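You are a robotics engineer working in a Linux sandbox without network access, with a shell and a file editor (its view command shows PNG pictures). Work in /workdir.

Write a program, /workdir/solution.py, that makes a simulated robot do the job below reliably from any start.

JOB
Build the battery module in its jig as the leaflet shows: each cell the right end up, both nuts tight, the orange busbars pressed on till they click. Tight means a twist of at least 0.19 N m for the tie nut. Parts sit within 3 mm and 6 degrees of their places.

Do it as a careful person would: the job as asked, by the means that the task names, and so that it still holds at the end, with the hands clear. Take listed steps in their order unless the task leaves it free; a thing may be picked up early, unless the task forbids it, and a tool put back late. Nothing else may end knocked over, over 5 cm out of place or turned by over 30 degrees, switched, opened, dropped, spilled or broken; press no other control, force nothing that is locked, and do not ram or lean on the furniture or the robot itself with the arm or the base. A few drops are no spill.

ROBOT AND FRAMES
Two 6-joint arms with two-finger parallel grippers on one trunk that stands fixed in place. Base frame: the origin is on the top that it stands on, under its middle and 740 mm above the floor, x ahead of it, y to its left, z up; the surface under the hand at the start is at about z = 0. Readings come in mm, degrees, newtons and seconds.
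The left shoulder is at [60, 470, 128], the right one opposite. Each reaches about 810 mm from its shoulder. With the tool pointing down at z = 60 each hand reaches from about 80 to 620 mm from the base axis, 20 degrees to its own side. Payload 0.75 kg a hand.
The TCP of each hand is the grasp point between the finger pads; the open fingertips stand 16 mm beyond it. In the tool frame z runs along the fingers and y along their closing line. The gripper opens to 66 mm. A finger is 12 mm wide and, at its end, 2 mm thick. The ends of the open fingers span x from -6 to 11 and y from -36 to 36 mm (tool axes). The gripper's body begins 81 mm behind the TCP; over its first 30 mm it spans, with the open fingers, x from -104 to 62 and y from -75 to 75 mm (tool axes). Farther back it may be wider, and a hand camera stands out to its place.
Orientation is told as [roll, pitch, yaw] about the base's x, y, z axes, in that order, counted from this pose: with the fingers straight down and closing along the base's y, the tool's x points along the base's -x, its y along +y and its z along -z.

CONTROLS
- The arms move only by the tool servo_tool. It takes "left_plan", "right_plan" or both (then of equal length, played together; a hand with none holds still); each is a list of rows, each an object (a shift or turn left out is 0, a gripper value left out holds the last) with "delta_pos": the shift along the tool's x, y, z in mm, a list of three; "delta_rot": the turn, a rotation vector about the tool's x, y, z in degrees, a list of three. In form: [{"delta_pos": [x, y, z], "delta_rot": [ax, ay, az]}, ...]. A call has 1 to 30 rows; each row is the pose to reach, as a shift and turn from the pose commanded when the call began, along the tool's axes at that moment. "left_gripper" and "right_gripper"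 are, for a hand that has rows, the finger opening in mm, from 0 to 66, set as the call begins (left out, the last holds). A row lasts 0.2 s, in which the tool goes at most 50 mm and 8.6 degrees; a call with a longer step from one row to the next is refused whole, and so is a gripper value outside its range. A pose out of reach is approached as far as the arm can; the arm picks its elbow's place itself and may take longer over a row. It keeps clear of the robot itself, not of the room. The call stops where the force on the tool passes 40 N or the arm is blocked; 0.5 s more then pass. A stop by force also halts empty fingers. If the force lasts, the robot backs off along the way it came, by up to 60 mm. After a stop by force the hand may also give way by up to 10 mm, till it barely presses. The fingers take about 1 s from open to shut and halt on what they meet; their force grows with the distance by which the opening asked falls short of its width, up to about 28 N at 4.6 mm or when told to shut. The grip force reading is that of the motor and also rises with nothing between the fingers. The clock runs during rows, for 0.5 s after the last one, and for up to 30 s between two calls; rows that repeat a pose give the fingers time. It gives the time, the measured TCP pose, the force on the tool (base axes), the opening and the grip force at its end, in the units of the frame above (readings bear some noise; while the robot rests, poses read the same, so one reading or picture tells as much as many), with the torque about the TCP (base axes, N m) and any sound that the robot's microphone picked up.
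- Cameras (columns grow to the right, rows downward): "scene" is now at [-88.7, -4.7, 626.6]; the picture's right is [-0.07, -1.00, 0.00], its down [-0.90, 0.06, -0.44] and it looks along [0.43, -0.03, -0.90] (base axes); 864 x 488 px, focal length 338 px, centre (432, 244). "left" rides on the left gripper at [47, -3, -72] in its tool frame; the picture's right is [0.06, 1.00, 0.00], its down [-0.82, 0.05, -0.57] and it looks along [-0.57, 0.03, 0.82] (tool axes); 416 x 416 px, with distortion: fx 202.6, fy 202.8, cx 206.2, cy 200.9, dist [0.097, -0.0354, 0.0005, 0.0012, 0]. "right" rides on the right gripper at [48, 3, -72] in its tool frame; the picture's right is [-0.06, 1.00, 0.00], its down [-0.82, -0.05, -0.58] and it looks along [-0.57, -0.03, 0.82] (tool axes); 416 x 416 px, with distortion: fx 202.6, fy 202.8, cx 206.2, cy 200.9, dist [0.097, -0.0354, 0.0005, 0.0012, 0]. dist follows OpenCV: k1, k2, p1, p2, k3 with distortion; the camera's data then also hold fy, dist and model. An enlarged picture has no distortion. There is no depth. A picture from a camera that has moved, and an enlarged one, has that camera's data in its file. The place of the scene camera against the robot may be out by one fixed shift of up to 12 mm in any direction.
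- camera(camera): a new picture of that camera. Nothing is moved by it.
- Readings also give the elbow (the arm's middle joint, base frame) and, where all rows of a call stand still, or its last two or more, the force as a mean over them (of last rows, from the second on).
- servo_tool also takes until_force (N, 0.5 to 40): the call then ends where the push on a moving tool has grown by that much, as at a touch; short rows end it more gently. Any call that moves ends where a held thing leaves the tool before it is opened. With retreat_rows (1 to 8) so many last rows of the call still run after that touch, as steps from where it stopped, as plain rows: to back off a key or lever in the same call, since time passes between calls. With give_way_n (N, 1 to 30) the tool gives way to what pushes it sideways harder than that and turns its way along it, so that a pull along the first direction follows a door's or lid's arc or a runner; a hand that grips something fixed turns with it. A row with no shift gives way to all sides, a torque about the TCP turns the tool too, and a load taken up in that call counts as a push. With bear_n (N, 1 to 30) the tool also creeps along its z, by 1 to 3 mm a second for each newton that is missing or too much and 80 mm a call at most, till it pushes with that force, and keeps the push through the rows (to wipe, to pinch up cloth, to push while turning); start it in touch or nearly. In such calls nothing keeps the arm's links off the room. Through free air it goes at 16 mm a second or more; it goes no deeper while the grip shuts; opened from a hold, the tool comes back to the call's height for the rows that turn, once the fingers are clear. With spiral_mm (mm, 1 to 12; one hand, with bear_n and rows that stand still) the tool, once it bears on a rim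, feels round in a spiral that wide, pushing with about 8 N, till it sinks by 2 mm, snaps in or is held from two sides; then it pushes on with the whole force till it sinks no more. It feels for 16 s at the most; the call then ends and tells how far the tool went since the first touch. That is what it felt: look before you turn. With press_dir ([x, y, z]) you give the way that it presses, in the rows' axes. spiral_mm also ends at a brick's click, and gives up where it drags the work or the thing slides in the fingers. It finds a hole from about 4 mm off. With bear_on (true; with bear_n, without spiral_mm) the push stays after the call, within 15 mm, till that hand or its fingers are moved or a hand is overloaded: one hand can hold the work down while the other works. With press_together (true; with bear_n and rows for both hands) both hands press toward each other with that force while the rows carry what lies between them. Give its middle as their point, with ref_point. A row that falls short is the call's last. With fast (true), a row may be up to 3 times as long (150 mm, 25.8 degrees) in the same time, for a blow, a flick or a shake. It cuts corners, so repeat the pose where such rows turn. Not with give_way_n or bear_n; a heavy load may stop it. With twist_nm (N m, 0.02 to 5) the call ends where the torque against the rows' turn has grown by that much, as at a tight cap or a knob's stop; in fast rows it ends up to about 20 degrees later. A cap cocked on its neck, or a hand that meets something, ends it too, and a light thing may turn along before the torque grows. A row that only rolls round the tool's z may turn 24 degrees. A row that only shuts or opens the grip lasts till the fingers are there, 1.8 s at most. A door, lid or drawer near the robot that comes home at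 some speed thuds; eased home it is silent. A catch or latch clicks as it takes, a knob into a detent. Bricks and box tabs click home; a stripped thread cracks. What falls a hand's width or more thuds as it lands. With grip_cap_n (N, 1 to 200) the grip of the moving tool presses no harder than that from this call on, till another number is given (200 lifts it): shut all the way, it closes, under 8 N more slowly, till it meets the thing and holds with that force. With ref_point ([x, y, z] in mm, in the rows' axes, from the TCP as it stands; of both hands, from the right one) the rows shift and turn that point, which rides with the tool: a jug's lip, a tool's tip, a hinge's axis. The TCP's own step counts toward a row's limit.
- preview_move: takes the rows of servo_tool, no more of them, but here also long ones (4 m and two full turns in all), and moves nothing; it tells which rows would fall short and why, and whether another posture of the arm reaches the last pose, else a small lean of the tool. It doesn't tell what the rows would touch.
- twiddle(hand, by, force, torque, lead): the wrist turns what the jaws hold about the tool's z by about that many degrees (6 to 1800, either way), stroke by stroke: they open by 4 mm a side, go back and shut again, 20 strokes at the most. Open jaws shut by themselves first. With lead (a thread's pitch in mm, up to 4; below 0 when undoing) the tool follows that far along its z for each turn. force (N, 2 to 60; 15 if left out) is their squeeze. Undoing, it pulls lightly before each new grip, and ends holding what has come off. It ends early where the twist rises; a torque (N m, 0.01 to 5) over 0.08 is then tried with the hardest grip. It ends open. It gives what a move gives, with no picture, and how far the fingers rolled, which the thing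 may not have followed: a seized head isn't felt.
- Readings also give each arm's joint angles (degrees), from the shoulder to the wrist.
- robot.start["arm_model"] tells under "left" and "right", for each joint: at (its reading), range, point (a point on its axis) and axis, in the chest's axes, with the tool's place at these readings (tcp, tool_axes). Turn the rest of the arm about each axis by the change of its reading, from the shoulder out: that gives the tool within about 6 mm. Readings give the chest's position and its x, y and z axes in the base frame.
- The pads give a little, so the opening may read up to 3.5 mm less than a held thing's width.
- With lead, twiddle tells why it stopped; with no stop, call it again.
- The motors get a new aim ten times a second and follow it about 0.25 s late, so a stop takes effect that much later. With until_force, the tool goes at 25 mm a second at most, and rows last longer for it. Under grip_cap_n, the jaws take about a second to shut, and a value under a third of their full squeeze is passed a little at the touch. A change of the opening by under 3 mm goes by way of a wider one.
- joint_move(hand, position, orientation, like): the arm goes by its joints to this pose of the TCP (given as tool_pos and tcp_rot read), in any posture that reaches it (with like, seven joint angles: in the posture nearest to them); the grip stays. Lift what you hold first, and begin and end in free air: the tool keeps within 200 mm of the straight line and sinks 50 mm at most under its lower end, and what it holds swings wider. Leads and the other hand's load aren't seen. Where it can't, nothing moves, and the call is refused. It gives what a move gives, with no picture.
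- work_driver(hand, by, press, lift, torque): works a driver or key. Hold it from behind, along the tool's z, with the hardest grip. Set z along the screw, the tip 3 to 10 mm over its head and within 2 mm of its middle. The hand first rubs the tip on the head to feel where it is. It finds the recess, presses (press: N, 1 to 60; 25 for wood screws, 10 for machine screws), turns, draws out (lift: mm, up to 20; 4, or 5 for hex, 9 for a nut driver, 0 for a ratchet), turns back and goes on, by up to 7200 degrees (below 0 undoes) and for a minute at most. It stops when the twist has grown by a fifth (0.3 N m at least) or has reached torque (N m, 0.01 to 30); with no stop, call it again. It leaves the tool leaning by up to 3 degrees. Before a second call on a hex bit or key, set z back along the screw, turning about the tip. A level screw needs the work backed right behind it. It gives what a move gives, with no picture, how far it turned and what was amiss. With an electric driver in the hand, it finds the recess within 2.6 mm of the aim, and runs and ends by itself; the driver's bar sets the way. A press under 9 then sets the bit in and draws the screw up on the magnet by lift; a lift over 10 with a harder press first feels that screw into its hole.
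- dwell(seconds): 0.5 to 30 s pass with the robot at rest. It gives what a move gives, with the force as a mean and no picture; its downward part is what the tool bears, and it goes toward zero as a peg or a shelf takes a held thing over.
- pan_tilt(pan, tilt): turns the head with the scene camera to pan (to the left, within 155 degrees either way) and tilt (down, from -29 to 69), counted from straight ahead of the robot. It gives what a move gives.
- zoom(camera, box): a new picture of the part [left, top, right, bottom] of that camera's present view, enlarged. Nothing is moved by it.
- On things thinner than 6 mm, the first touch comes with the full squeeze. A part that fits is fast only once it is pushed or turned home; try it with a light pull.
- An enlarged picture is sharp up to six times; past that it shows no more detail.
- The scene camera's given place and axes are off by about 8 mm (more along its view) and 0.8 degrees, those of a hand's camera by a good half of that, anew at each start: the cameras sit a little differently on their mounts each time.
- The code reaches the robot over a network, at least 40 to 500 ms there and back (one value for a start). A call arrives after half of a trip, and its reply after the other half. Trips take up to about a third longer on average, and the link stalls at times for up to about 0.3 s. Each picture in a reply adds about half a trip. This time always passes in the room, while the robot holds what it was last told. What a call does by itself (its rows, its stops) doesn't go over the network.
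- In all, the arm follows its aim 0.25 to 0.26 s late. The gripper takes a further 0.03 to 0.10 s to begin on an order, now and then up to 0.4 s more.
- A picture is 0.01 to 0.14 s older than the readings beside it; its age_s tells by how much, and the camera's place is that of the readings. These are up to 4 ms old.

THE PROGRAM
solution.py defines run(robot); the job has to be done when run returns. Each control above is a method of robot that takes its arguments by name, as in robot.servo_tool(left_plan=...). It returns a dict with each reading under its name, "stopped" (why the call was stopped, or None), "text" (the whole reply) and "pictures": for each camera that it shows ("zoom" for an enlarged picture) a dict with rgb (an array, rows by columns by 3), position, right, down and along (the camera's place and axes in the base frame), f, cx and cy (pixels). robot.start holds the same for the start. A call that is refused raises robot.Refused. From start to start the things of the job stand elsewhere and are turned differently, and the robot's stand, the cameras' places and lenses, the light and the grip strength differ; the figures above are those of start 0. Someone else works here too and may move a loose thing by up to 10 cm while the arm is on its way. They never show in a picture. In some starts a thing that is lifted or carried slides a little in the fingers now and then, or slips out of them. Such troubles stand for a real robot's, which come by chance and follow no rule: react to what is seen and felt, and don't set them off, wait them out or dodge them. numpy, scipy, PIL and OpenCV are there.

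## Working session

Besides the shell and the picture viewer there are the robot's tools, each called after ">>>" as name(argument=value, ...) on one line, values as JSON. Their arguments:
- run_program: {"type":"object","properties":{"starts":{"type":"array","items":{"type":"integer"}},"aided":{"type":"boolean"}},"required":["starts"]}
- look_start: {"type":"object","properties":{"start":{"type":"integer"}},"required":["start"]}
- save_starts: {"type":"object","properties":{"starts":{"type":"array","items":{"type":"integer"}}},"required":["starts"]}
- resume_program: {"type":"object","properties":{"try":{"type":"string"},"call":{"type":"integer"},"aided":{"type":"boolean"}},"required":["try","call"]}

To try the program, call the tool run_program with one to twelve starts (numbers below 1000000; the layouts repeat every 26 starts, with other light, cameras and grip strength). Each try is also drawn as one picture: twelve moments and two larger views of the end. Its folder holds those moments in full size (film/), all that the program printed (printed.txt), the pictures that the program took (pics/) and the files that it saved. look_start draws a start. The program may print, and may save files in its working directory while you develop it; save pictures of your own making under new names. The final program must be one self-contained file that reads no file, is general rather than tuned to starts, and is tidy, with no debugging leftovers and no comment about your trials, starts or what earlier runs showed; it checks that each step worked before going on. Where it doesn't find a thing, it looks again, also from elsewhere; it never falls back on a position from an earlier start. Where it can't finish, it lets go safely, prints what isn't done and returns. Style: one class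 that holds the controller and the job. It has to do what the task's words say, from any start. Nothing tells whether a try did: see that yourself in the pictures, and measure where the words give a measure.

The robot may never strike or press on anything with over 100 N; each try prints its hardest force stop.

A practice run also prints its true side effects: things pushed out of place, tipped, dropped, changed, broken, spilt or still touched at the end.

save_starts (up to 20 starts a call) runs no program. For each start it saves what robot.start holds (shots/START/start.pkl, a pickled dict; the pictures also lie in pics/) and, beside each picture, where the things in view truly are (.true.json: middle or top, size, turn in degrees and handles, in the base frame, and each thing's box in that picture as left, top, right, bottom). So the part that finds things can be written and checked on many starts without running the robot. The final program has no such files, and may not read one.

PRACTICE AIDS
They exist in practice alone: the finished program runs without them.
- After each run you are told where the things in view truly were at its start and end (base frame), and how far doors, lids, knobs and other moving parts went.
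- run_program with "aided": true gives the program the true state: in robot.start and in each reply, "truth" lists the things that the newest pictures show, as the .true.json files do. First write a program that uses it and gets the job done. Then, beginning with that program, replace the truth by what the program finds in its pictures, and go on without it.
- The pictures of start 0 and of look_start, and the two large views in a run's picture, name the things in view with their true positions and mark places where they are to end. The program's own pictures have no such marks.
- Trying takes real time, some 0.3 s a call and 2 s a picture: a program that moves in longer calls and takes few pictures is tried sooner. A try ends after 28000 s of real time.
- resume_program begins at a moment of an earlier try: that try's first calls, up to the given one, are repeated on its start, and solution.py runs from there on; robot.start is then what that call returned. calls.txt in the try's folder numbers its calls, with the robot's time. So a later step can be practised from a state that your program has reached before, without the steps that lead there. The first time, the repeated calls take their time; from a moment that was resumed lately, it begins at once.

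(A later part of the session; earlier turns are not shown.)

>>> run_program(starts=[78,105,106,108,109,110,111,113,114,116], aided=true)

```text
start 78: the program ran to its end; ended at 1608 s after 998 calls; force stops 0; side effects: none; picture: runs/046_start78/film.png
truly, at the start (base frame, mm): lower cell holder middle [97.0, -242.0, 47.0], turned -122.0 degrees; cooling plate middle [425.0, 291.0, 21.0], turned 95.0 degrees; upper cell holder middle [307.0, -385.0, 7.0], turned -107.0 degrees; module cell middle [252.0, 269.0, 39.0], turned -98.0 degrees; module cell middle [212.0, 319.0, 39.0], turned -51.0 degrees; module cell middle [200.0, 231.0, 39.0], turned -4.0 degrees; module cell middle [303.0, 306.0, 39.0], turned 43.0 degrees; module cell middle [285.0, 175.0, 39.0], turned 90.0 degrees; module cell middle [194.0, 188.0, 39.0], turned 137.0 degrees; module cell middle [240.0, 182.0, 39.0], turned -176.0 degrees; module cell middle [206.0, 275.0, 39.0], turned -129.0 degrees; module cell middle [246.0, 225.0, 39.0], turned -82.0 degrees; module cell middle [297.0, 263.0, 39.0], turned -35.0 degrees; module cell middle [257.0, 312.0, 39.0], turned 12.0 degrees; module cell middle [291.0, 219.0, 39.0], turned 59.0 degrees; insulated busbar middle [389.0, 51.0, 17.0], turned -81.0 degrees
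truly, at the end (base frame, mm): lower cell holder middle [272.0, -40.0, 57.0], turned -90.0 degrees; cooling plate middle [272.0, -38.0, 53.0], turned 90.0 degrees; upper cell holder middle [273.0, -40.0, 82.0], turned -90.0 degrees; module cell middle [255.0, 25.0, 49.0], turned 12.0 degrees; module cell middle [291.0, 25.0, 49.0], turned 120.0 degrees; module cell middle [255.0, -52.0, 49.0], turned 169.0 degrees; module cell middle [255.0, -1.0, 49.0], turned 111.0 degrees; module cell middle [254.0, -79.0, 49.0], turned 1.0 degrees; module cell middle [291.0, -79.0, 49.0], turned -172.0 degrees; module cell middle [254.0, -104.0, 49.0], turned 9.0 degrees; module cell middle [290.0, -53.0, 49.0], turned 41.0 degrees; module cell middle [255.0, -27.0, 49.0], turned 141.0 degrees; module cell middle [290.0, -27.0, 49.0], turned -5.0 degrees; module cell middle [291.0, -1.0, 49.0], turned 162.0 degrees; module cell middle [290.0, -105.0, 49.0], turned -51.0 degrees; insulated busbar middle [273.0, 12.0, 97.0], turned -90.0 degrees
Trouble with a minus-up cell: dropped on purpose.
Trouble with a minus-up cell: it has turned too far in the hand.
Trouble with a plus-up cell: dropped on purpose.
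The module is built.
calls 998 t=1607.8 real=2121 cpu=110

start 105: the program ran to its end; ended at 1890 s after 923 calls; force stops 0; side effects: none; picture: runs/046_start105/film.png
truly, at the start (base frame, mm): lower cell holder middle [86.0, -235.0, 47.0], turned -106.0 degrees; cooling plate middle [115.0, 138.0, 21.0], turned -82.0 degrees; upper cell holder middle [308.0, -268.0, 7.0], turned 109.0 degrees; module cell middle [397.0, 362.0, 39.0], turned -77.0 degrees; module cell middle [342.0, 395.0, 39.0], turned -30.0 degrees; module cell middle [362.0, 309.0, 39.0], turned 17.0 degrees; module cell middle [431.0, 415.0, 39.0], turned 64.0 degrees; module cell middle [461.0, 287.0, 39.0], turned 111.0 degrees; module cell middle [371.0, 266.0, 39.0], turned 158.0 degrees; module cell middle [416.0, 276.0, 39.0], turned -155.0 degrees; module cell middle [352.0, 352.0, 39.0], turned -108.0 degrees; module cell middle [406.0, 319.0, 39.0], turned -61.0 degrees; module cell middle [441.0, 372.0, 39.0], turned -14.0 degrees; module cell middle [387.0, 405.0, 39.0], turned 33.0 degrees; module cell middle [451.0, 329.0, 39.0], turned 80.0 degrees; insulated busbar middle [408.0, 143.0, 17.0], turned -91.0 degrees
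truly, at the end (base frame, mm): lower cell holder middle [272.0, 60.0, 57.0], turned -90.0 degrees; cooling plate middle [272.0, 61.0, 53.0], turned -90.0 degrees; upper cell holder middle [273.0, 60.0, 82.0], turned 90.0 degrees; module cell middle [290.0, 72.0, 49.0], turned -169.0 degrees; module cell middle [255.0, 125.0, 49.0], turned 140.0 degrees; module cell middle [290.0, -6.0, 49.0], turned -72.0 degrees; module cell middle [291.0, 98.0, 49.0], turned -27.0 degrees; module cell middle [290.0, 20.0, 49.0], turned 21.0 degrees; module cell middle [254.0, 21.0, 49.0], turned 95.0 degrees; module cell middle [254.0, -5.0, 49.0], turned 115.0 degrees; module cell middle [254.0, 47.0, 49.0], turned -88.0 degrees; module cell middle [254.0, 73.0, 49.0], turned -147.0 degrees; module cell middle [291.0, 124.0, 49.0], turned -104.0 degrees; module cell middle [255.0, 98.0, 49.0], turned -55.0 degrees; module cell middle [290.0, 46.0, 49.0], turned -11.0 degrees; insulated busbar middle [273.0, 112.0, 97.0], turned -90.0 degrees
Trouble with a minus-up cell: dropped on purpose.
Trouble with a plus-up cell: dropped on purpose.
The module is built.
calls 923 t=1889.9 real=2325 cpu=88

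start 106: the program ran to its end; ended at 1534 s after 929 calls; force stops 0; side effects: none; picture: runs/046_start106/film.png
truly, at the start (base frame, mm): lower cell holder middle [61.0, -183.0, 47.0], turned 109.0 degrees; cooling plate middle [346.0, 263.0, 21.0], turned 74.0 degrees; upper cell holder middle [319.0, -435.0, 7.0], turned 4.0 degrees; module cell middle [103.0, 253.0, 39.0], turned -80.0 degrees; module cell middle [49.0, 288.0, 39.0], turned -33.0 degrees; module cell middle [65.0, 201.0, 39.0], turned 14.0 degrees; module cell middle [140.0, 304.0, 39.0], turned 61.0 degrees; module cell middle [163.0, 174.0, 39.0], turned 108.0 degrees; module cell middle [73.0, 158.0, 39.0], turned 155.0 degrees; module cell middle [118.0, 166.0, 39.0], turned -158.0 degrees; module cell middle [57.0, 245.0, 39.0], turned -111.0 degrees; module cell middle [110.0, 210.0, 39.0], turned -64.0 degrees; module cell middle [148.0, 261.0, 39.0], turned -17.0 degrees; module cell middle [95.0, 296.0, 39.0], turned 30.0 degrees; module cell middle [156.0, 218.0, 39.0], turned 77.0 degrees; insulated busbar middle [400.0, 44.0, 17.0], turned -92.0 degrees
truly, at the end (base frame, mm): lower cell holder middle [222.0, -40.0, 57.0], turned -90.0 degrees; cooling plate middle [222.0, -41.0, 53.0], turned 90.0 degrees; upper cell holder middle [222.0, -40.0, 82.0], turned 90.0 degrees; module cell middle [205.0, 25.0, 49.0], turned -163.0 degrees; module cell middle [204.0, -53.0, 49.0], turned -134.0 degrees; module cell middle [204.0, -1.0, 49.0], turned -70.0 degrees; module cell middle [204.0, -79.0, 49.0], turned 158.0 degrees; module cell middle [203.0, -105.0, 49.0], turned 111.0 degrees; module cell middle [204.0, -27.0, 49.0], turned 85.0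 degrees; module cell middle [241.0, 25.0, 49.0], turned -3.0 degrees; module cell middle [240.0, -105.0, 49.0], turned 166.0 degrees; insulated busbar middle [222.0, 12.0, 97.0], turned -90.0 degrees; insulated busbar middle [222.0, -40.0, 97.0], turned -90.0 degrees; insulated busbar middle [222.0, -92.0, 97.0], turned -90.0 degrees; tie nut middle [221.0, -146.0, 97.0], turned -31.0 degrees; tie nut middle [223.0, 66.0, 97.0], turned 31.0 degrees
Trouble with a minus-up cell: dropped on purpose.
Trouble with a plus-up cell: dropped on purpose.
The module is built.
calls 929 t=1533.5 real=2010 cpu=125

start 108: the program ran to its end; ended at 1456 s after 913 calls; force stops 0; side effects: none; picture: runs/046_start108/film.png
truly, at the start (base frame, mm): lower cell holder middle [129.0, -291.0, 47.0], turned -174.0 degrees; cooling plate middle [492.0, 367.0, 21.0], turned -162.0 degrees; upper cell holder middle [314.0, -363.0, 7.0], turned -92.0 degrees; module cell middle [179.0, 228.0, 39.0], turned -119.0 degrees; module cell middle [160.0, 289.0, 39.0], turned -72.0 degrees; module cell middle [118.0, 212.0, 39.0], turned -25.0 degrees; module cell middle [241.0, 244.0, 39.0], turned 22.0 degrees; module cell middle [177.0, 129.0, 39.0], turned 69.0 degrees; module cell middle [96.0, 174.0, 39.0], turned 116.0 degrees; module cell middle [137.0, 151.0, 39.0], turned 163.0 degrees; module cell middle [139.0, 250.0, 39.0], turned -150.0 degrees; module cell middle [158.0, 190.0, 39.0], turned -103.0 degrees; module cell middle [219.0, 206.0, 39.0], turned -56.0 degrees; module cell middle [201.0, 267.0, 39.0], turned -9.0 degrees; module cell middle [198.0, 167.0, 39.0], turned 38.0 degrees; insulated busbar middle [374.0, 144.0, 17.0], turned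 -77.0 degrees
truly, at the end (base frame, mm): lower cell holder middle [272.0, -40.0, 57.0], turned -90.0 degrees; cooling plate middle [271.0, -40.0, 53.0], turned 90.0 degrees; upper cell holder middle [272.0, -41.0, 82.0], turned -90.0 degrees; module cell middle [290.0, -28.0, 49.0], turned 52.0 degrees; module cell middle [254.0, -54.0, 49.0], turned 166.0 degrees; module cell middle [289.0, -105.0, 49.0], turned 72.0 degrees; module cell middle [254.0, -80.0, 49.0], turned 100.0 degrees; module cell middle [254.0, 24.0, 49.0], turned 7.0 degrees; module cell middle [254.0, -106.0, 49.0], turned 73.0 degrees; module cell middle [254.0, -2.0, 49.0], turned 39.0 degrees; module cell middle [254.0, -28.0, 49.0], turned 147.0 degrees; module cell middle [290.0, -80.0, 49.0], turned -158.0 degrees; module cell middle [290.0, -54.0, 49.0], turned 162.0 degrees; module cell middle [290.0, -2.0, 49.0], turned -160.0 degrees; insulated busbar middle [271.0, -93.0, 97.0], turned -90.0 degrees; insulated busbar middle [272.0, -41.0, 97.0], turned -90.0 degrees
Trouble with a minus-up cell: dropped on purpose.
Trouble with a plus-up cell: dropped on purpose.
Trouble with a plus-up cell: the left arm did not get where it was sent.
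The module is built.
calls 913 t=1455.9 real=2006 cpu=111

start 109: the program ran to its end; ended at 1089 s after 530 calls; force stops 0; side effects: none; picture: runs/046_start109/film.png
truly, at the start (base frame, mm): lower cell holder middle [131.0, -293.0, 47.0], turned 142.0 degrees; cooling plate middle [524.0, 340.0, 21.0], turned 129.0 degrees; upper cell holder middle [326.0, -263.0, 7.0], turned -80.0 degrees; module cell middle [270.0, 346.0, 39.0], turned -92.0 degrees; module cell middle [225.0, 391.0, 39.0], turned -45.0 degrees; module cell middle [222.0, 303.0, 39.0], turned 2.0 degrees; module cell middle [317.0, 388.0, 39.0], turned 49.0 degrees; module cell middle [313.0, 256.0, 39.0], turned 96.0 degrees; module cell middle [221.0, 259.0, 39.0], turned 143.0 degrees; module cell middle [267.0, 258.0, 39.0], turned -170.0 degrees; module cell middle [224.0, 347.0, 39.0], turned -123.0 degrees; module cell middle [268.0, 302.0, 39.0], turned -76.0 degrees; module cell middle [316.0, 344.0, 39.0], turned -29.0 degrees; module cell middle [271.0, 390.0, 39.0], turned 18.0 degrees; module cell middle [314.0, 300.0, 39.0], turned 65.0 degrees; insulated busbar middle [389.0, 131.0, 17.0], turned -84.0 degrees
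truly, at the end (base frame, mm): lower cell holder middle [272.0, 60.0, 57.0], turned -90.0 degrees; cooling plate middle [524.0, 340.0, 21.0], turned 129.0 degrees; upper cell holder middle [326.0, -263.0, 7.0], turned -80.0 degrees; module cell middle [290.0, 72.0, 49.0], turned 57.0 degrees; module cell middle [255.0, 124.0, 49.0], turned 143.0 degrees; module cell middle [222.0, 303.0, 39.0], turned 2.0 degrees; module cell middle [317.0, 387.0, 39.0], turned 52.0 degrees; module cell middle [290.0, 20.0, 49.0], turned 6.0 degrees; module cell middle [254.0, 21.0, 49.0], turned -108.0 degrees; module cell middle [267.0, 258.0, 39.0], turned -170.0 degrees; module cell middle [224.0, 347.0, 39.0], turned -123.0 degrees; module cell middle [255.0, 73.0, 49.0], turned 31.0 degrees; module cell middle [292.0, 295.0, 34.0], turned 170.0 degrees; module cell middle [271.0, 390.0, 39.0], turned 18.0 degrees; module cell middle [314.0, 300.0, 39.0], turned 65.0 degrees; insulated busbar middle [389.0, 131.0, 17.0], turned -84.0 degrees
Trouble with a minus-up cell: dropped on purpose.
Trouble with a minus-up cell: none was found standing.
Trouble with a minus-up cell: none was found standing.
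Trouble with a minus-up cell: none was found standing.
Trouble with a minus-up cell: none was found standing.
Trouble with a minus-up cell: none was found standing.
Trouble with a minus-up cell: none was found standing.
Not done: a minus-up cell, a plus-up cell, a plus-up cell, a plus-up cell, a plus-up cell, a plus-up cell, a plus-up cell, the cooling plate, the upper holder, a tie nut, a tie nut, a busbar, a busbar, a busbar
calls 530 t=1088.5 real=1125 cpu=94

start 110: the program ran to its end; ended at 1463 s after 815 calls; force stops 0; side effects: none; picture: runs/046_start110/film.png
truly, at the start (base frame, mm): lower cell holder middle [89.0, -309.0, 47.0], turned 150.0 degrees; cooling plate middle [146.0, 197.0, 21.0], turned 67.0 degrees; upper cell holder middle [352.0, -341.0, 7.0], turned -97.0 degrees; module cell middle [331.0, 261.0, 39.0], turned -75.0 degrees; module cell middle [275.0, 292.0, 39.0], turned -28.0 degrees; module cell middle [297.0, 207.0, 39.0], turned 19.0 degrees; module cell middle [364.0, 315.0, 39.0], turned 66.0 degrees; module cell middle [397.0, 188.0, 39.0], turned 113.0 degrees; module cell middle [308.0, 164.0, 39.0], turned 160.0 degrees; module cell middle [353.0, 176.0, 39.0], turned -153.0 degrees; module cell middle [286.0, 250.0, 39.0], turned -106.0 degrees; module cell middle [342.0, 219.0, 39.0], turned -59.0 degrees; module cell middle [375.0, 273.0, 39.0], turned -12.0 degrees; module cell middle [319.0, 304.0, 39.0], turned 35.0 degrees; module cell middle [386.0, 230.0, 39.0], turned 82.0 degrees; insulated busbar middle [410.0, 40.0, 17.0], turned -96.0 degrees
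truly, at the end (base frame, mm): lower cell holder middle [272.0, -40.0, 57.0], turned -90.0 degrees; cooling plate middle [272.0, -40.0, 53.0], turned -89.0 degrees; upper cell holder middle [273.0, -40.0, 82.0], turned -90.0 degrees; module cell middle [291.0, -28.0, 49.0], turned -164.0 degrees; module cell middle [255.0, 25.0, 49.0], turned 80.0 degrees; module cell middle [290.0, -105.0, 49.0], turned -54.0 degrees; module cell middle [291.0, -1.0, 49.0], turned -23.0 degrees; module cell middle [290.0, -80.0, 49.0], turned 30.0 degrees; module cell middle [254.0, -79.0, 49.0], turned 70.0 degrees; module cell middle [254.0, -105.0, 49.0], turned 117.0 degrees; module cell middle [254.0, -53.0, 49.0], turned 148.0 degrees; module cell middle [255.0, -28.0, 49.0], turned -149.0 degrees; module cell middle [291.0, 25.0, 49.0], turned -30.0 degrees; module cell middle [254.0, -1.0, 49.0], turned 65.0 degrees; module cell middle [290.0, -54.0, 49.0], turned -9.0 degrees; insulated busbar middle [272.0, -92.0, 97.0], turned -90.0 degrees
Trouble with a minus-up cell: dropped on purpose.
Trouble with a plus-up cell: dropped on purpose.
The module is built.
calls 815 t=1462.9 real=1882 cpu=97

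start 111: the program ran to its end; ended at 1482 s after 990 calls; force stops 1, the hardest at 44 N; side effects: none; picture: runs/046_start111/film.png
truly, at the start (base frame, mm): lower cell holder middle [225.0, -368.0, 47.0], turned 114.0 degrees; cooling plate middle [50.0, 236.0, 21.0], turned 92.0 degrees; upper cell holder middle [358.0, -311.0, 7.0], turned -94.0 degrees; module cell middle [331.0, 318.0, 39.0], turned -119.0 degrees; module cell middle [312.0, 379.0, 39.0], turned -72.0 degrees; module cell middle [270.0, 302.0, 39.0], turned -25.0 degrees; module cell middle [393.0, 334.0, 39.0], turned 22.0 degrees; module cell middle [329.0, 219.0, 39.0], turned 69.0 degrees; module cell middle [248.0, 263.0, 39.0], turned 116.0 degrees; module cell middle [288.0, 241.0, 39.0], turned 163.0 degrees; module cell middle [291.0, 340.0, 39.0], turned -150.0 degrees; module cell middle [310.0, 280.0, 39.0], turned -103.0 degrees; module cell middle [371.0, 296.0, 39.0], turned -56.0 degrees; module cell middle [353.0, 356.0, 39.0], turned -9.0 degrees; module cell middle [350.0, 257.0, 39.0], turned 38.0 degrees; insulated busbar middle [435.0, 111.0, 17.0], turned -87.0 degrees
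truly, at the end (base frame, mm): lower cell holder middle [272.0, 10.0, 57.0], turned -90.0 degrees; cooling plate middle [272.0, 9.0, 53.0], turned 90.0 degrees; upper cell holder middle [272.0, 9.0, 82.0], turned -90.0 degrees; module cell middle [290.0, 75.0, 49.0], turned -162.0 degrees; module cell middle [254.0, 75.0, 49.0], turned 18.0 degrees; module cell middle [290.0, -55.0, 49.0], turned 146.0 degrees; module cell middle [290.0, -3.0, 49.0], turned -66.0 degrees; module cell middle [254.0, -29.0, 49.0], turned -21.0 degrees; module cell middle [290.0, -29.0, 49.0], turned -74.0 degrees; module cell middle [253.0, -56.0, 49.0], turned 53.0 degrees; module cell middle [254.0, -3.0, 49.0], turned 0.0 degrees; module cell middle [254.0, 23.0, 49.0], turned 128.0 degrees; module cell middle [290.0, 23.0, 49.0], turned -145.0 degrees; module cell middle [254.0, 49.0, 49.0], turned -158.0 degrees; module cell middle [290.0, 49.0, 49.0], turned -135.0 degrees; insulated busbar middle [272.0, 61.0, 97.0], turned -91.0 degrees
Trouble with a minus-up cell: dropped on purpose.
Trouble with a minus-up cell: the left arm did not get where it was sent.
Trouble with a plus-up cell: dropped on purpose.
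The module is built.
calls 990 t=1482.2 real=1898 cpu=105

start 113: the program ran to its end; ended at 1039 s after 606 calls; force stops 0; side effects: none; picture: runs/046_start113/film.png
truly, at the start (base frame, mm): lower cell holder middle [36.0, -247.0, 47.0], turned -124.0 degrees; cooling plate middle [278.0, 429.0, 21.0], turned -133.0 degrees; upper cell holder middle [231.0, -347.0, 7.0], turned -75.0 degrees; module cell middle [126.0, 212.0, 39.0], turned -64.0 degrees; module cell middle [65.0, 231.0, 39.0], turned -17.0 degrees; module cell middle [104.0, 152.0, 39.0], turned 30.0 degrees; module cell middle [148.0, 272.0, 39.0], turned 77.0 degrees; module cell middle [206.0, 153.0, 39.0], turned 124.0 degrees; module cell middle [124.0, 112.0, 39.0], turned 171.0 degrees; module cell middle [165.0, 133.0, 39.0], turned -142.0 degrees; module cell middle [85.0, 191.0, 39.0], turned -95.0 degrees; module cell middle [146.0, 172.0, 39.0], turned -48.0 degrees; module cell middle [167.0, 232.0, 39.0], turned -1.0 degrees; module cell middle [106.0, 251.0, 39.0], turned 46.0 degrees; module cell middle [187.0, 193.0, 39.0], turned 93.0 degrees; insulated busbar middle [336.0, 70.0, 17.0], turned -78.0 degrees
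truly, at the end (base frame, mm): lower cell holder middle [222.0, -40.0, 57.0], turned -90.0 degrees; cooling plate middle [278.0, 429.0, 21.0], turned -133.0 degrees; upper cell holder middle [231.0, -347.0, 7.0], turned -75.0 degrees; module cell middle [240.0, -27.0, 49.0], turned 86.0 degrees; module cell middle [240.0, 25.0, 49.0], turned 135.0 degrees; module cell middle [-89.0, 14.0, 11.0], turned -152.0 degrees; module cell middle [203.0, -1.0, 49.0], turned -93.0 degrees; module cell middle [240.0, -78.0, 49.0], turned 68.0 degrees; module cell middle [204.0, -79.0, 49.0], turned -138.0 degrees; module cell middle [204.0, -105.0, 49.0], turned -111.0 degrees; module cell middle [203.0, -52.0, 49.0], turned 54.0 degrees; module cell middle [204.0, -27.0, 49.0], turned -160.0 degrees; module cell middle [203.0, 25.0, 49.0], turned 127.0 degrees; module cell middle [240.0, -53.0, 49.0], turned 176.0 degrees; module cell middle [240.0, -104.0, 49.0], turned -16.0 degrees; insulated busbar middle [336.0, 70.0, 17.0], turned -78.0 degrees
Trouble with a minus-up cell: dropped on purpose.
Trouble with a plus-up cell: dropped on purpose.
Trouble with a plus-up cell: none was found standing.
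Trouble with a plus-up cell: none was found standing.
Trouble with a plus-up cell: none was found standing.
Trouble with a plus-up cell: none was found standing.
Trouble with a plus-up cell: none was found standing.
Trouble with a plus-up cell: none was found standing.
Not done: a plus-up cell, the cooling plate, the upper holder, a tie nut, a tie nut, a busbar, a busbar, a busbar
calls 606 t=1039.4 real=1134 cpu=101

start 114: the program ran to its end; ended at 1400 s after 858 calls; force stops 0; side effects: none; picture: runs/046_start114/film.png
truly, at the start (base frame, mm): lower cell holder middle [196.0, -313.0, 47.0], turned 87.0 degrees; cooling plate middle [343.0, 449.0, 21.0], turned 21.0 degrees; upper cell holder middle [301.0, -304.0, 7.0], turned -91.0 degrees; module cell middle [368.0, 288.0, 39.0], turned -71.0 degrees; module cell middle [311.0, 315.0, 39.0], turned -24.0 degrees; module cell middle [339.0, 232.0, 39.0], turned 23.0 degrees; module cell middle [398.0, 344.0, 39.0], turned 70.0 degrees; module cell middle [440.0, 219.0, 39.0], turned 117.0 degrees; module cell middle [353.0, 190.0, 39.0], turned 164.0 degrees; module cell middle [397.0, 205.0, 39.0], turned -149.0 degrees; module cell middle [325.0, 273.0, 39.0], turned -102.0 degrees; module cell middle [383.0, 246.0, 39.0], turned -55.0 degrees; module cell middle [412.0, 303.0, 39.0], turned -8.0 degrees; module cell middle [354.0, 330.0, 39.0], turned 39.0 degrees; module cell middle [426.0, 261.0, 39.0], turned 86.0 degrees; insulated busbar middle [399.0, 90.0, 17.0], turned -90.0 degrees
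truly, at the end (base frame, mm): lower cell holder middle [272.0, 10.0, 57.0], turned -90.0 degrees; cooling plate middle [272.0, 10.0, 53.0], turned 90.0 degrees; upper cell holder middle [272.0, 10.0, 82.0], turned -90.0 degrees; module cell middle [290.0, 23.0, 49.0], turned -161.0 degrees; module cell middle [254.0, 75.0, 49.0], turned 74.0 degrees; module cell middle [290.0, -55.0, 49.0], turned -67.0 degrees; module cell middle [254.0, 49.0, 49.0], turned -20.0 degrees; module cell middle [290.0, -29.0, 49.0], turned 26.0 degrees; module cell middle [254.0, -29.0, 49.0], turned 73.0 degrees; module cell middle [254.0, -55.0, 49.0], turned 121.0 degrees; module cell middle [254.0, -3.0, 49.0], turned 169.0 degrees; module cell middle [254.0, 23.0, 49.0], turned -146.0 degrees; module cell middle [290.0, 75.0, 49.0], turned -99.0 degrees; module cell middle [290.0, 49.0, 49.0], turned -75.0 degrees; module cell middle [290.0, -3.0, 49.0], turned -4.0 degrees; insulated busbar middle [272.0, 62.0, 97.0], turned -90.0 degrees
Trouble with a minus-up cell: dropped on purpose.
Trouble with a plus-up cell: dropped on purpose.
The module is built.
calls 858 t=1400.0 real=1786 cpu=89

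start 116: the program ran to its end; ended at 577 s after 321 calls; force stops 0; side effects: bm cell5 is still touched; picture: runs/046_start116/film.png
truly, at the start (base frame, mm): lower cell holder middle [132.0, -282.0, 47.0], turned -56.0 degrees; cooling plate middle [433.0, 279.0, 21.0], turned -30.0 degrees; upper cell holder middle [337.0, -381.0, 7.0], turned -95.0 degrees; module cell middle [204.0, 248.0, 39.0], turned -81.0 degrees; module cell middle [152.0, 284.0, 39.0], turned -34.0 degrees; module cell middle [165.0, 197.0, 39.0], turned 13.0 degrees; module cell middle [243.0, 298.0, 39.0], turned 60.0 degrees; module cell middle [263.0, 168.0, 39.0], turned 107.0 degrees; module cell middle [172.0, 154.0, 39.0], turned 154.0 degrees; module cell middle [217.0, 161.0, 39.0], turned -159.0 degrees; module cell middle [158.0, 241.0, 39.0], turned -112.0 degrees; module cell middle [210.0, 204.0, 39.0], turned -65.0 degrees; module cell middle [249.0, 255.0, 39.0], turned -18.0 degrees; module cell middle [197.0, 291.0, 39.0], turned 29.0 degrees; module cell middle [256.0, 211.0, 39.0], turned 76.0 degrees; insulated busbar middle [431.0, 32.0, 17.0], turned -100.0 degrees
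truly, at the end (base frame, mm): lower cell holder middle [272.0, -41.0, 57.0], turned -90.0 degrees; cooling plate middle [433.0, 279.0, 21.0], turned -30.0 degrees; upper cell holder middle [337.0, -381.0, 7.0], turned -95.0 degrees; module cell middle [254.0, -28.0, 49.0], turned 30.0 degrees; module cell middle [254.0, 25.0, 49.0], turned 172.0 degrees; module cell middle [165.0, 197.0, 39.0], turned 13.0 degrees; module cell middle [243.0, 298.0, 39.0], turned 60.0 degrees; module cell middle [207.0, 60.0, 170.0], turned 53.0 degrees; module cell middle [254.0, -80.0, 49.0], turned -176.0 degrees; module cell middle [217.0, 161.0, 39.0], turned -159.0 degrees; module cell middle [158.0, 241.0, 39.0], turned -112.0 degrees; module cell middle [291.0, -80.0, 49.0], turned -173.0 degrees; module cell middle [290.0, -28.0, 49.0], turned 91.0 degrees; module cell middle [197.0, 291.0, 39.0], turned 29.0 degrees; module cell middle [256.0, 211.0, 39.0], turned 76.0 degrees; insulated busbar middle [431.0, 32.0, 17.0], turned -100.0 degrees
Trouble with a minus-up cell: dropped on purpose.
Trouble with a minus-up cell: the left arm did not get where it was sent.
Trouble with a minus-up cell: row 1 steps farther than a row can; nothing moved.
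Trouble with a minus-up cell: the left arm did not get where it was sent.
Trouble with a minus-up cell: row 1 steps farther than a row can; nothing moved.
Trouble with a minus-up cell: the left arm did not get where it was sent.
Trouble with a minus-up cell: row 1 steps farther than a row can; nothing moved.
Trouble with clearing the hands: the left arm did not get where it was sent.
Trouble with clearing the hands: the left arm did not get where it was sent.
Trouble with clearing the hands: row 1 steps farther than a row can; nothing moved.
Trouble with clearing the hands: the left arm did not get where it was sent.
Trouble with clearing the hands: the left arm did not get where it was sent.
Trouble with clearing the hands: row 1 steps farther than a row can; nothing moved.
Not done: a minus-up cell, a plus-up cell, a plus-up cell, a plus-up cell, a plus-up cell, a plus-up cell, a plus-up cell, the cooling plate, the upper holder, a tie nut, a tie nut, a busbar, a busbar, a busbar
calls 321 t=576.7 real=715 cpu=69
```

```bash
cd /workdir; ls; wc -l src/*.py; cat build.sh; cat ev.sh; cat lg.sh; ls runs | tail -30
```

```text
__pycache__
build.sh
crop.py
dev.py
devtail.py
e1.py
e2.py
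e3.py
ed.py
ev.sh
fd.py
fitdims.py
kin.py
lg.sh
lib.py
mont.py
nuts.pkl
old
pics
runs
shots
solution.py
src
st.py
start0
t1.py
t10.py
t11.py
t12.py
t13.py
t14.py
t15.py
t16.py
t17.py
t18.py
t19.py
t2.pkl
t2.py
t20.py
t21.py
t22.py
t23.py
t24.py
t25.py
t26.py
t27.py
t28.py
t29.py
t3.py
t30.py
t31.py
t32.py
t33.py
t34.py
t35.py
t36.py
t4.py
t40.py
t41.py
t42.py
t5.py
t6.py
t7.py
t8.py
t9.py
tools.py
vlog.py
x1.py
x2.py
x3.py
x4.py
x5.py
x6.py
x7.py
x8.py
   89 src/a_geom.py
   65 src/b2_fit.py
  238 src/b_vision.py
  177 src/c_parts.py
  148 src/d_kin.py
  312 src/e_core.py
  177 src/f_job.py
  397 src/g_steps.py
 1603 total
#!/bin/sh
# build.sh [tail files...] : concatenates the sources into solution.py
cd /workdir && cat src/a_geom.py src/b_vision.py src/b2_fit.py src/c_parts.py src/d_kin.py src/e_core.py src/f_job.py src/g_steps.py "$@" > solution.py && python -m py_compile solution.py
#!/bin/sh
# ev.sh run : events of stray handling
for f in /workdir/runs/$1*/log.txt; do echo "== $f"; awk '/\*\* (DROP|stray|truth|aside|MISHAP)|CHECKP/ {print; if ($0 ~ /stray/) s=2; next} /\*\* choice/ {if (NF>0) print $1,$3,$4,$5,$6,$7; next} s>0 && /sees/ {print; s=0} / found /{if (substr($1,2)+0>30) print}' $f | sed 's/\*\* //; s/a minus-up cell //; s/a plus-up cell //' | cut -c1-${2:-110} | awk '/CHECKP/{c=0; next} /DROP/{on=1} {print}' ; done
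#!/bin/sh
# lg.sh run [from] [to] : compact log
f=$(ls -d /workdir/runs/$1* | head -1)/log.txt
awk -v a=${2:-0} -v b=${3:-99999} '{n=substr($1,2)+0; if(n>=a&&n<=b)print}' $f | cut -c1-175
041_start52
041_start53
041_start54
041_start56
041_start60
041_start62
041_start63
041_start64
042_start52
043_start64
044_start0
044_start1
044_start2
044_start3
045_start26
045_start79
045_start80
045_start81
045_start82
045_start83
046_start105
046_start106
046_start108
046_start109
046_start110
046_start111
046_start113
046_start114
046_start116
046_start78
```

```bash
cd /workdir; cat src/e_core.py
```

```text
class Assembler:
    """Estimates where everything is, steers the arms and does the job."""

    def __init__(self, robot):
        self.robot = robot
        self.bodies, self.cov = [], np.zeros((0, 0))
        self.head = self.add_body('scene')
        self.arms = [self.add_arm(name, side) for name, side in (('left', 1), ('right', -1))]
        self.parts, self.spare, self.doubted, self.tried = [], [], [], []
        self.todo, self.built, self.placed, self.clicked = list(LEAFLET), {}, None, False
        self.stand = self.add_body('stand')
        for camera in [self.head] + [arm.camera for arm in self.arms]:
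            camera.lens = make_view(robot.start['pictures'][camera.kind])
        self.take_in(robot.start)

    # ------------------------------------------------------------ the filter
    # A body has a pose T in its parent's frame and six entries in the filter: a shift and a turn.

    def add_body(self, kind, parent=None, T=None, doubt=np.zeros(6)):
        size = len(self.cov)
        body = Record(kind=kind, slot=slice(size, size + 6), shape=MODELS.get(kind), arm=None, floor=-99.0,
                      fallen=False)
        self.bodies.append(body)
        self.cov = np.pad(self.cov, (0, 6))
        self.put(body, parent, np.eye(4) if T is None else T, doubt)
        return body

    def add_arm(self, name, side):
        start = self.robot.start
        chain = make_chain(start['arm_model'][name], start['chest position'], LEAN_BACK if side > 0 else 60.0)
        arm = Record(name=name, side=side, chain=chain, q=chain.rest, aim=chain.rest, load=None, opening=None,
                     parked=False, stopped=True,
                     lag=LAG.copy(), lag_cov=np.array([np.diag(doubt ** 2) for doubt in LAG_DOUBT]), offsets=np.zeros(6))
        arm.sense = np.sign(chain.axes[5] @ chain.tool[:3, 2])  # of the last joint, about the tool's z
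        arm.base = self.add_body('base', doubt=[1.0, 1.0, 1.0, 0.1, 0.1, 0.1])
        arm.joints = self.add_body('joints', arm.base, doubt=np.full(6, 1.5))
        arm.joints.arm = arm
        arm.tool = self.add_body('tool', arm.joints, doubt=WOBBLE)
        arm.fingers = self.add_body('fingers', arm.tool)
        mount = inv(read_pose(start, name)) @ camera_pose(start['pictures'][name])
        arm.camera = self.add_body(name, arm.tool, mount, [4.5, 4.5, 5.0, 0.6, 0.6, 0.6])
        return arm

    def put(self, body, parent, T, doubt):
        """Forgets what was known about a body's pose and begins anew."""
        body.parent, body.T = parent, T
        self.cov[body.slot] = self.cov[:, body.slot] = 0.0
        self.loosen(body, doubt)

    def loosen(self, body, doubt, pivot=None):
        """The body may have moved by so much, turning about a point of its parent's frame or about its origin."""
        rates = np.eye(6) if pivot is None else lever(body.T[:3, 3] - pivot)
        self.cov[body.slot, body.slot] += rates @ np.diag(np.square(doubt)) @ rates.T

    def locate(self, body):
        """A body's pose in the base frame, and its step for each entry of the filter."""
        if body is None:
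            return np.eye(4), np.zeros((6, len(self.cov)))
        outer, rates = self.locate(body.parent)
        inner, own = forward(body.arm.chain, body.arm.q + body.arm.offsets) if body.arm else (body.T, np.eye(6))
        T = outer @ inner
        rates = lever(T[:3, 3] - outer[:3, 3]) @ rates
        rates[:, body.slot] += turned(outer[:3, :3]) @ own
        return T, rates

    def where(self, body):
        return self.locate(body)[0]

    def between(self, frame, body):
        """Like locate, but in the frame of another body."""
        (A, by_frame), (B, by_body) = self.locate(frame), self.locate(body)
        return inv(A) @ B, turned(A[:3, :3].T) @ (by_body - lever(B[:3, 3] - A[:3, 3]) @ by_frame)

    def hand_over(self, body, parent):
        """From now on the body moves with another parent."""
        T, rates = self.between(parent, body)
        change = np.eye(len(self.cov))
        change[body.slot] = rates
        body.parent, body.T, self.cov = parent, T, change @ self.cov @ change.T

    def correct(self, rates, information, pull, noise):
        """Takes in a measurement of six values that change with the filter's entries at these rates."""
        shared = self.cov @ rates.T
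        gain = shared @ np.linalg.inv(np.eye(6) + information @ (rates @ shared + noise))
        self.cov = self.cov - gain @ information @ shared.T
        self.cov = (self.cov + self.cov.T) / 2
        for body, step in zip(self.bodies, (gain @ pull).reshape(-1, 6)):
            if body.arm:
                body.arm.offsets = body.arm.offsets + step
            else:
                body.T = nudge(body.T, step)

    def moved_to(self, arm, T, near):
        """Notes a reading of the tool's pose; the part of its error that depends on the posture fades."""
        q = inverse(arm.chain, T, near)
        step = gap(T, forward(arm.chain, arm.q)[0])
        keep = np.exp(-(norm(step[:3]) + 2 * norm(step[3:])) / WOBBLE_RANGE)
        arm.q, arm.tool.T = q, nudge(np.eye(4), keep * gap(arm.tool.T, np.eye(4)))
        self.cov[arm.tool.slot] *= keep
        self.cov[:, arm.tool.slot] *= keep
        self.loosen(arm.tool, WOBBLE * np.sqrt(1 - keep ** 2))

    # ------------------------------------------------------------ seeing

    def picture(self, camera, points=None):
        """A view from a camera, enlarged around the given points of the base frame."""
        box = [0, 0, *camera.lens.size.tolist()]
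        if points is not None:
            box = frame_around(camera.lens, apply(inv(self.where(camera)), points), 5.0 if camera is self.head else 2.0)
        view = make_view(self.robot.zoom(camera=camera.kind, box=box)['pictures']['zoom'])
        view.camera = camera
        return view

    def in_sight(self, view, body, points):
        """Which of a body's points are in a view, with nothing else that is known in front of them."""
        camera, points = self.where(view.camera), apply(self.where(body), points)
        shown = in_picture(view, apply(inv(camera), points)) & (points[:, 2] > body.floor)
        for other in self.parts + [arm.fingers for arm in self.arms]:
            if other is not body and shown.any():
                inward = inv(self.where(other))
                eye, ends = apply(inward, camera[:3, 3]), apply(inward, points[shown])
                if other.kind == body.kind == 'busbar':  # an edge does not show against the same colour either
                    ends = 2 * ends - eye
                shown[shown] = ~hidden(other.shape, eye, ends, 1.0)
        return shown

    def has_marks(self, view, body, T):
        """Whether a loose body that lies at T in the camera's axes has its colours at the right ends."""
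        for points, red in body.shape.marks if body.parent is None else ():
            points = points[self.in_sight(view, body, points) & ~hidden(body.shape, inv(T)[:3, 3], points, -0.6)]
            if len(points) > 3 and (np.median(pixels_at(view, view.tints[..., RED], apply(T, points))) > 0.18) != red:
                return False
        return True

    def fit(self, view, body, within=None):
        """Looks for a body where it is expected in a view, or only within so many mm (across the view) and degrees."""
        expected, rates = self.between(view.camera, body)
        samples = facing(body.shape, inv(expected)[:3, 3])
        shown = self.in_sight(view, body, samples[0])
        if body.kind == 'plate' and body.parent and body.parent is view.camera.parent:  # seen end-on
            shown &= abs(samples[1][:, 0]) > 0.7
        samples = [column[shown] for column in samples]
        samples[4] |= body.fallen  # it shows little but its flanks
        if samples[4].sum() < 14:
            return None
        noise = np.diag(np.square([0.1 + 0.0005 * norm(expected[:3, 3])] * 3 + [0.1] * 3))
        depth = np.outer(expected[:3, 3], expected[:3, 3])
        noise[:3, :3] += depth * (0.003 * (view.camera is self.head)) ** 2
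        if body.kind == 'plate' and body.parent and body.parent.kind == 'tool':
            blind = [0, 9, 0, 9, 0, 9] if view.camera is self.head else [16, 0, 16, 0, 16, 0]  # side-on or end-on
            noise += turned(expected[:3, :3]) @ np.diag(blind) @ turned(expected[:3, :3]).T
        cov = rates @ self.cov @ rates.T + noise
        if within:
            cov = np.linalg.inv(np.linalg.inv(cov) + (np.eye(6) - np.pad(depth / depth.trace(), (0, 3))) / within ** 2)
        fit = fit_pose(view, samples, expected, cov, body.shape.bevel)
        fit.rates, fit.noise = rates, noise
        fit.good = fit.share > LEAST_SHARE and fit.surprise < 5.5 and self.has_marks(view, body, nudge(expected, fit.step))
        self.note_match(view, body, samples, expected, fit, fit.good)  #dev
        return fit

    def match(self, view, body, within=None):
        """Takes in what a view shows of a body: True if seen, False if not there, None if out of sight."""
        fit = self.fit(view, body, within)
        if fit and fit.good:
            self.correct(fit.rates, fit.information, fit.pull, fit.noise)
        return fit and fit.good

    def around(self, part, margin=15.0):
        corners = part.shape.corners
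        return apply(self.where(part), box(*np.c_[corners.min(0) - margin, corners.max(0) + margin]))

    def inspect(self, camera, part, points):
        """Whether a picture around some points shows a part; whatever else is near is matched too."""
        near = [other for other in self.parts if other is not part and other.kind != 'leaflet'
                and norm(self.where(other)[:3, 3] - points.mean(0)) < 170]
        landmarks = []
        if camera is self.head:
            self.loosen(camera, [1.5, 1.5, 1.5, 0.1, 0.1, 0.1])
            landmarks = [other for other in near if other.kind in ('jig', 'lower')]
        view = self.picture(camera, points)
        order = landmarks + [part] + [other for other in near if other not in landmarks]
        return [self.match(view, body) for body in order][len(landmarks)]

    # ------------------------------------------------------------ moving

    def take_in(self, reply):
        self.reply = reply
        self.clicked |= any(word in reply['text'].partition('heard')[2] for word in ('snap', 'click'))
        for arm in self.arms:
            self.moved_to(arm, read_pose(reply, arm.name), np.array(reply[arm.name + '_joint angles'])[JOINTS])
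            opening = reply[arm.name + '_grip_width']
            if arm.opening is None or abs(opening - arm.opening) > 0.2:
                arm.opening, arm.fingers.shape = opening, finger_model(opening)

    def call(self, control, **arguments):
        self.take_in(getattr(self.robot, control)(**arguments))
        return self.reply

    def as_read(self, arm, goal):
        """The pose that the arm reads when its tool truly is at the goal."""
        inner = inv(arm.base.T) @ goal @ inv(arm.tool.T)
        chain = Record(**{**vars(arm.chain), 'rest': arm.chain.rest - arm.offsets})
        return chain, inner

    def set_aim(self, arm):
        """Gives the arm a known aim again, about where it stands; rows count from the aim."""
        aim = self.lead(arm, arm.q, np.zeros(6)).clip(arm.chain.low, arm.chain.high)
        T = forward(arm.chain, aim)[0]
        angles = Rotation.from_matrix(T[:3, :3] @ DOWN).as_euler('xyz', degrees=True)
        self.call('joint_move', hand=arm.name, position=T[:3, 3].tolist(), orientation=angles.tolist(),
                  like=np.insert(arm.q, 2, 0.0).tolist())
        arm.aim, arm.stopped = aim, False

    def play(self, arm, aims, opening=None):
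        """Sends joint aims as rows; False if the arm was stopped on the way."""
        poses = within_steps(arm.chain, [arm.aim] + aims)
        start = forward(arm.chain, arm.aim)[0]
        grip = {} if opening is None else {arm.name + '_gripper': float(opening)}
        for first in range(0, len(poses), 20):
            steps = [gap(inv(start) @ T, np.eye(4)) for T in poses[first:first + 20]]
            if not self.servo(arm, [row(step[:3], step[3:]) for step in steps], **grip):
                return False
            start = start @ nudge(np.eye(4), steps[-1])
        arm.aim = aims[-1]
        return True

    def servo(self, arm, rows, **options):
        """One call of rows; after a stop, the arm's aim is where it stands."""
        stopped = self.call('servo_tool', **{arm.name + '_plan': rows}, **options)['stopped']
        if stopped:
            arm.aim, arm.stopped = arm.q, True
        return not stopped

    def roll(self, arm, angle, **options):
        """Turns the tool about its z with the last joint alone; False if it was stopped."""
        aim, count = arm.aim + arm.sense * angle * np.eye(6)[5], int(abs(angle) / 20) + 1
        rows = [row(turn=angle * min(k / count, 1.0) * Z) for k in range(1, count + 2)]
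        done = self.servo(arm, rows, **options)
        arm.aim = aim if done else arm.aim
        return done

    def lag_terms(self, arm, q, ways):
        return lag_terms(arm.chain, q, ways, KINDS[arm.load.kind].mass if arm.load else 0.0)

    def lead(self, arm, q, ways):
        """The aim at which joints that move these ways come to rest at q."""
        return q + (self.lag_terms(arm, q, ways) * arm.lag).sum(1)

    def follow(self, arm, path, opening=None, free=True):
        """Leads each joint along a path by as much as it trails; free moves also teach how much that is."""
        start, steps, arm.parked = arm.q, np.diff([arm.q] + path, axis=0), False
        ways = np.clip(steps * len(path) / 0.08, -1, 1)
        aims = [self.lead(arm, q, way) for q, way in zip([start] + path, [ways[0], *ways])]
        done = self.play(arm, aims + aims[-1:], opening)
        self.note_move(arm, start, path[-1], ways[-1], free)  #dev
        if free and not done and arm.load and not self.holds(arm):
            raise RuntimeError('it has slipped out of the hand')
        if free and (not done or abs(path[-1] - arm.q).max() > 6):
            arm.stopped = True
            raise RuntimeError(f'the {arm.name} arm did not get where it was sent')
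        touching = self.reply[arm.name + '_force'][2] > 11
        if free and touching and forward(arm.chain, arm.q)[0][2, 3] > forward(arm.chain, path[-1])[0][2, 3] + 5:
            raise RuntimeError(f'something is in the way of the {arm.name} hand')
        if free and not touching:
            terms = self.lag_terms(arm, arm.q, ways[-1])
            for lag, cov, term, miss in zip(arm.lag, arm.lag_cov, terms, path[-1] - arm.q):
                cov[0, 0] += 0.05 ** 2
                gain = cov @ term / (term @ cov @ term + 0.18 ** 2) * abs(term[2])
                lag += gain * np.clip(miss, -1.0, 1.0)
                cov -= np.outer(gain, term @ cov)

    def move(self, arm, goal, pace=20.0, free=True):
        """A straight move of the tool; one that is not free may touch something."""
        chain, inner = self.as_read(arm, goal)
        self.follow(arm, straight(chain, arm.q, inner, pace), free=free)

    def lift(self, arm, height):
        """Up and out of touch."""
        self.move(arm, raised(self.where(arm.tool), height), 8.0, free=False)

    def settle(self, arm, goal, points, tolerance):
        """Moves again until some points of the tool's frame are where the goal has them."""
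        for _ in range(8):
            miss = apply(self.where(arm.tool), points) - apply(goal, points)
            if np.linalg.norm(miss * (1, 1, 0.35), axis=1).max() < tolerance:
                return
            self.move(arm, goal)

    def travel(self, arm, goal, opening=None):
        """Up, across above everything on the table, and down."""
        if arm.stopped:
            self.set_aim(arm)
        chain, inner = self.as_read(arm, goal)
        load = [apply(arm.load.T, arm.load.shape.corners)] if arm.load else []
        points = np.vstack([arm.fingers.shape.corners] + load)

        def above(T):
            return raised(T, max(0.0, CLEAR_HEIGHT - apply(T, points)[:, 2].min()))
        up = straight(chain, arm.q, above(forward(chain, arm.q)[0]), 25.0)
        over = posture(chain, above(inner))
        self.follow(arm, up + swing(chain, up[-1], over, points) + straight(chain, over, inner, 20.0), opening)

    def grip(self, arm, opening):
        self.play(arm, [arm.aim] * (5 if opening == 0 else 3), opening)

    def park(self, but=None):
        for arm in self.arms:
            if arm is not but and not arm.parked:
                self.travel(arm, hand_pose((330, 440 * arm.side, 230), 180))
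                arm.parked = True
```

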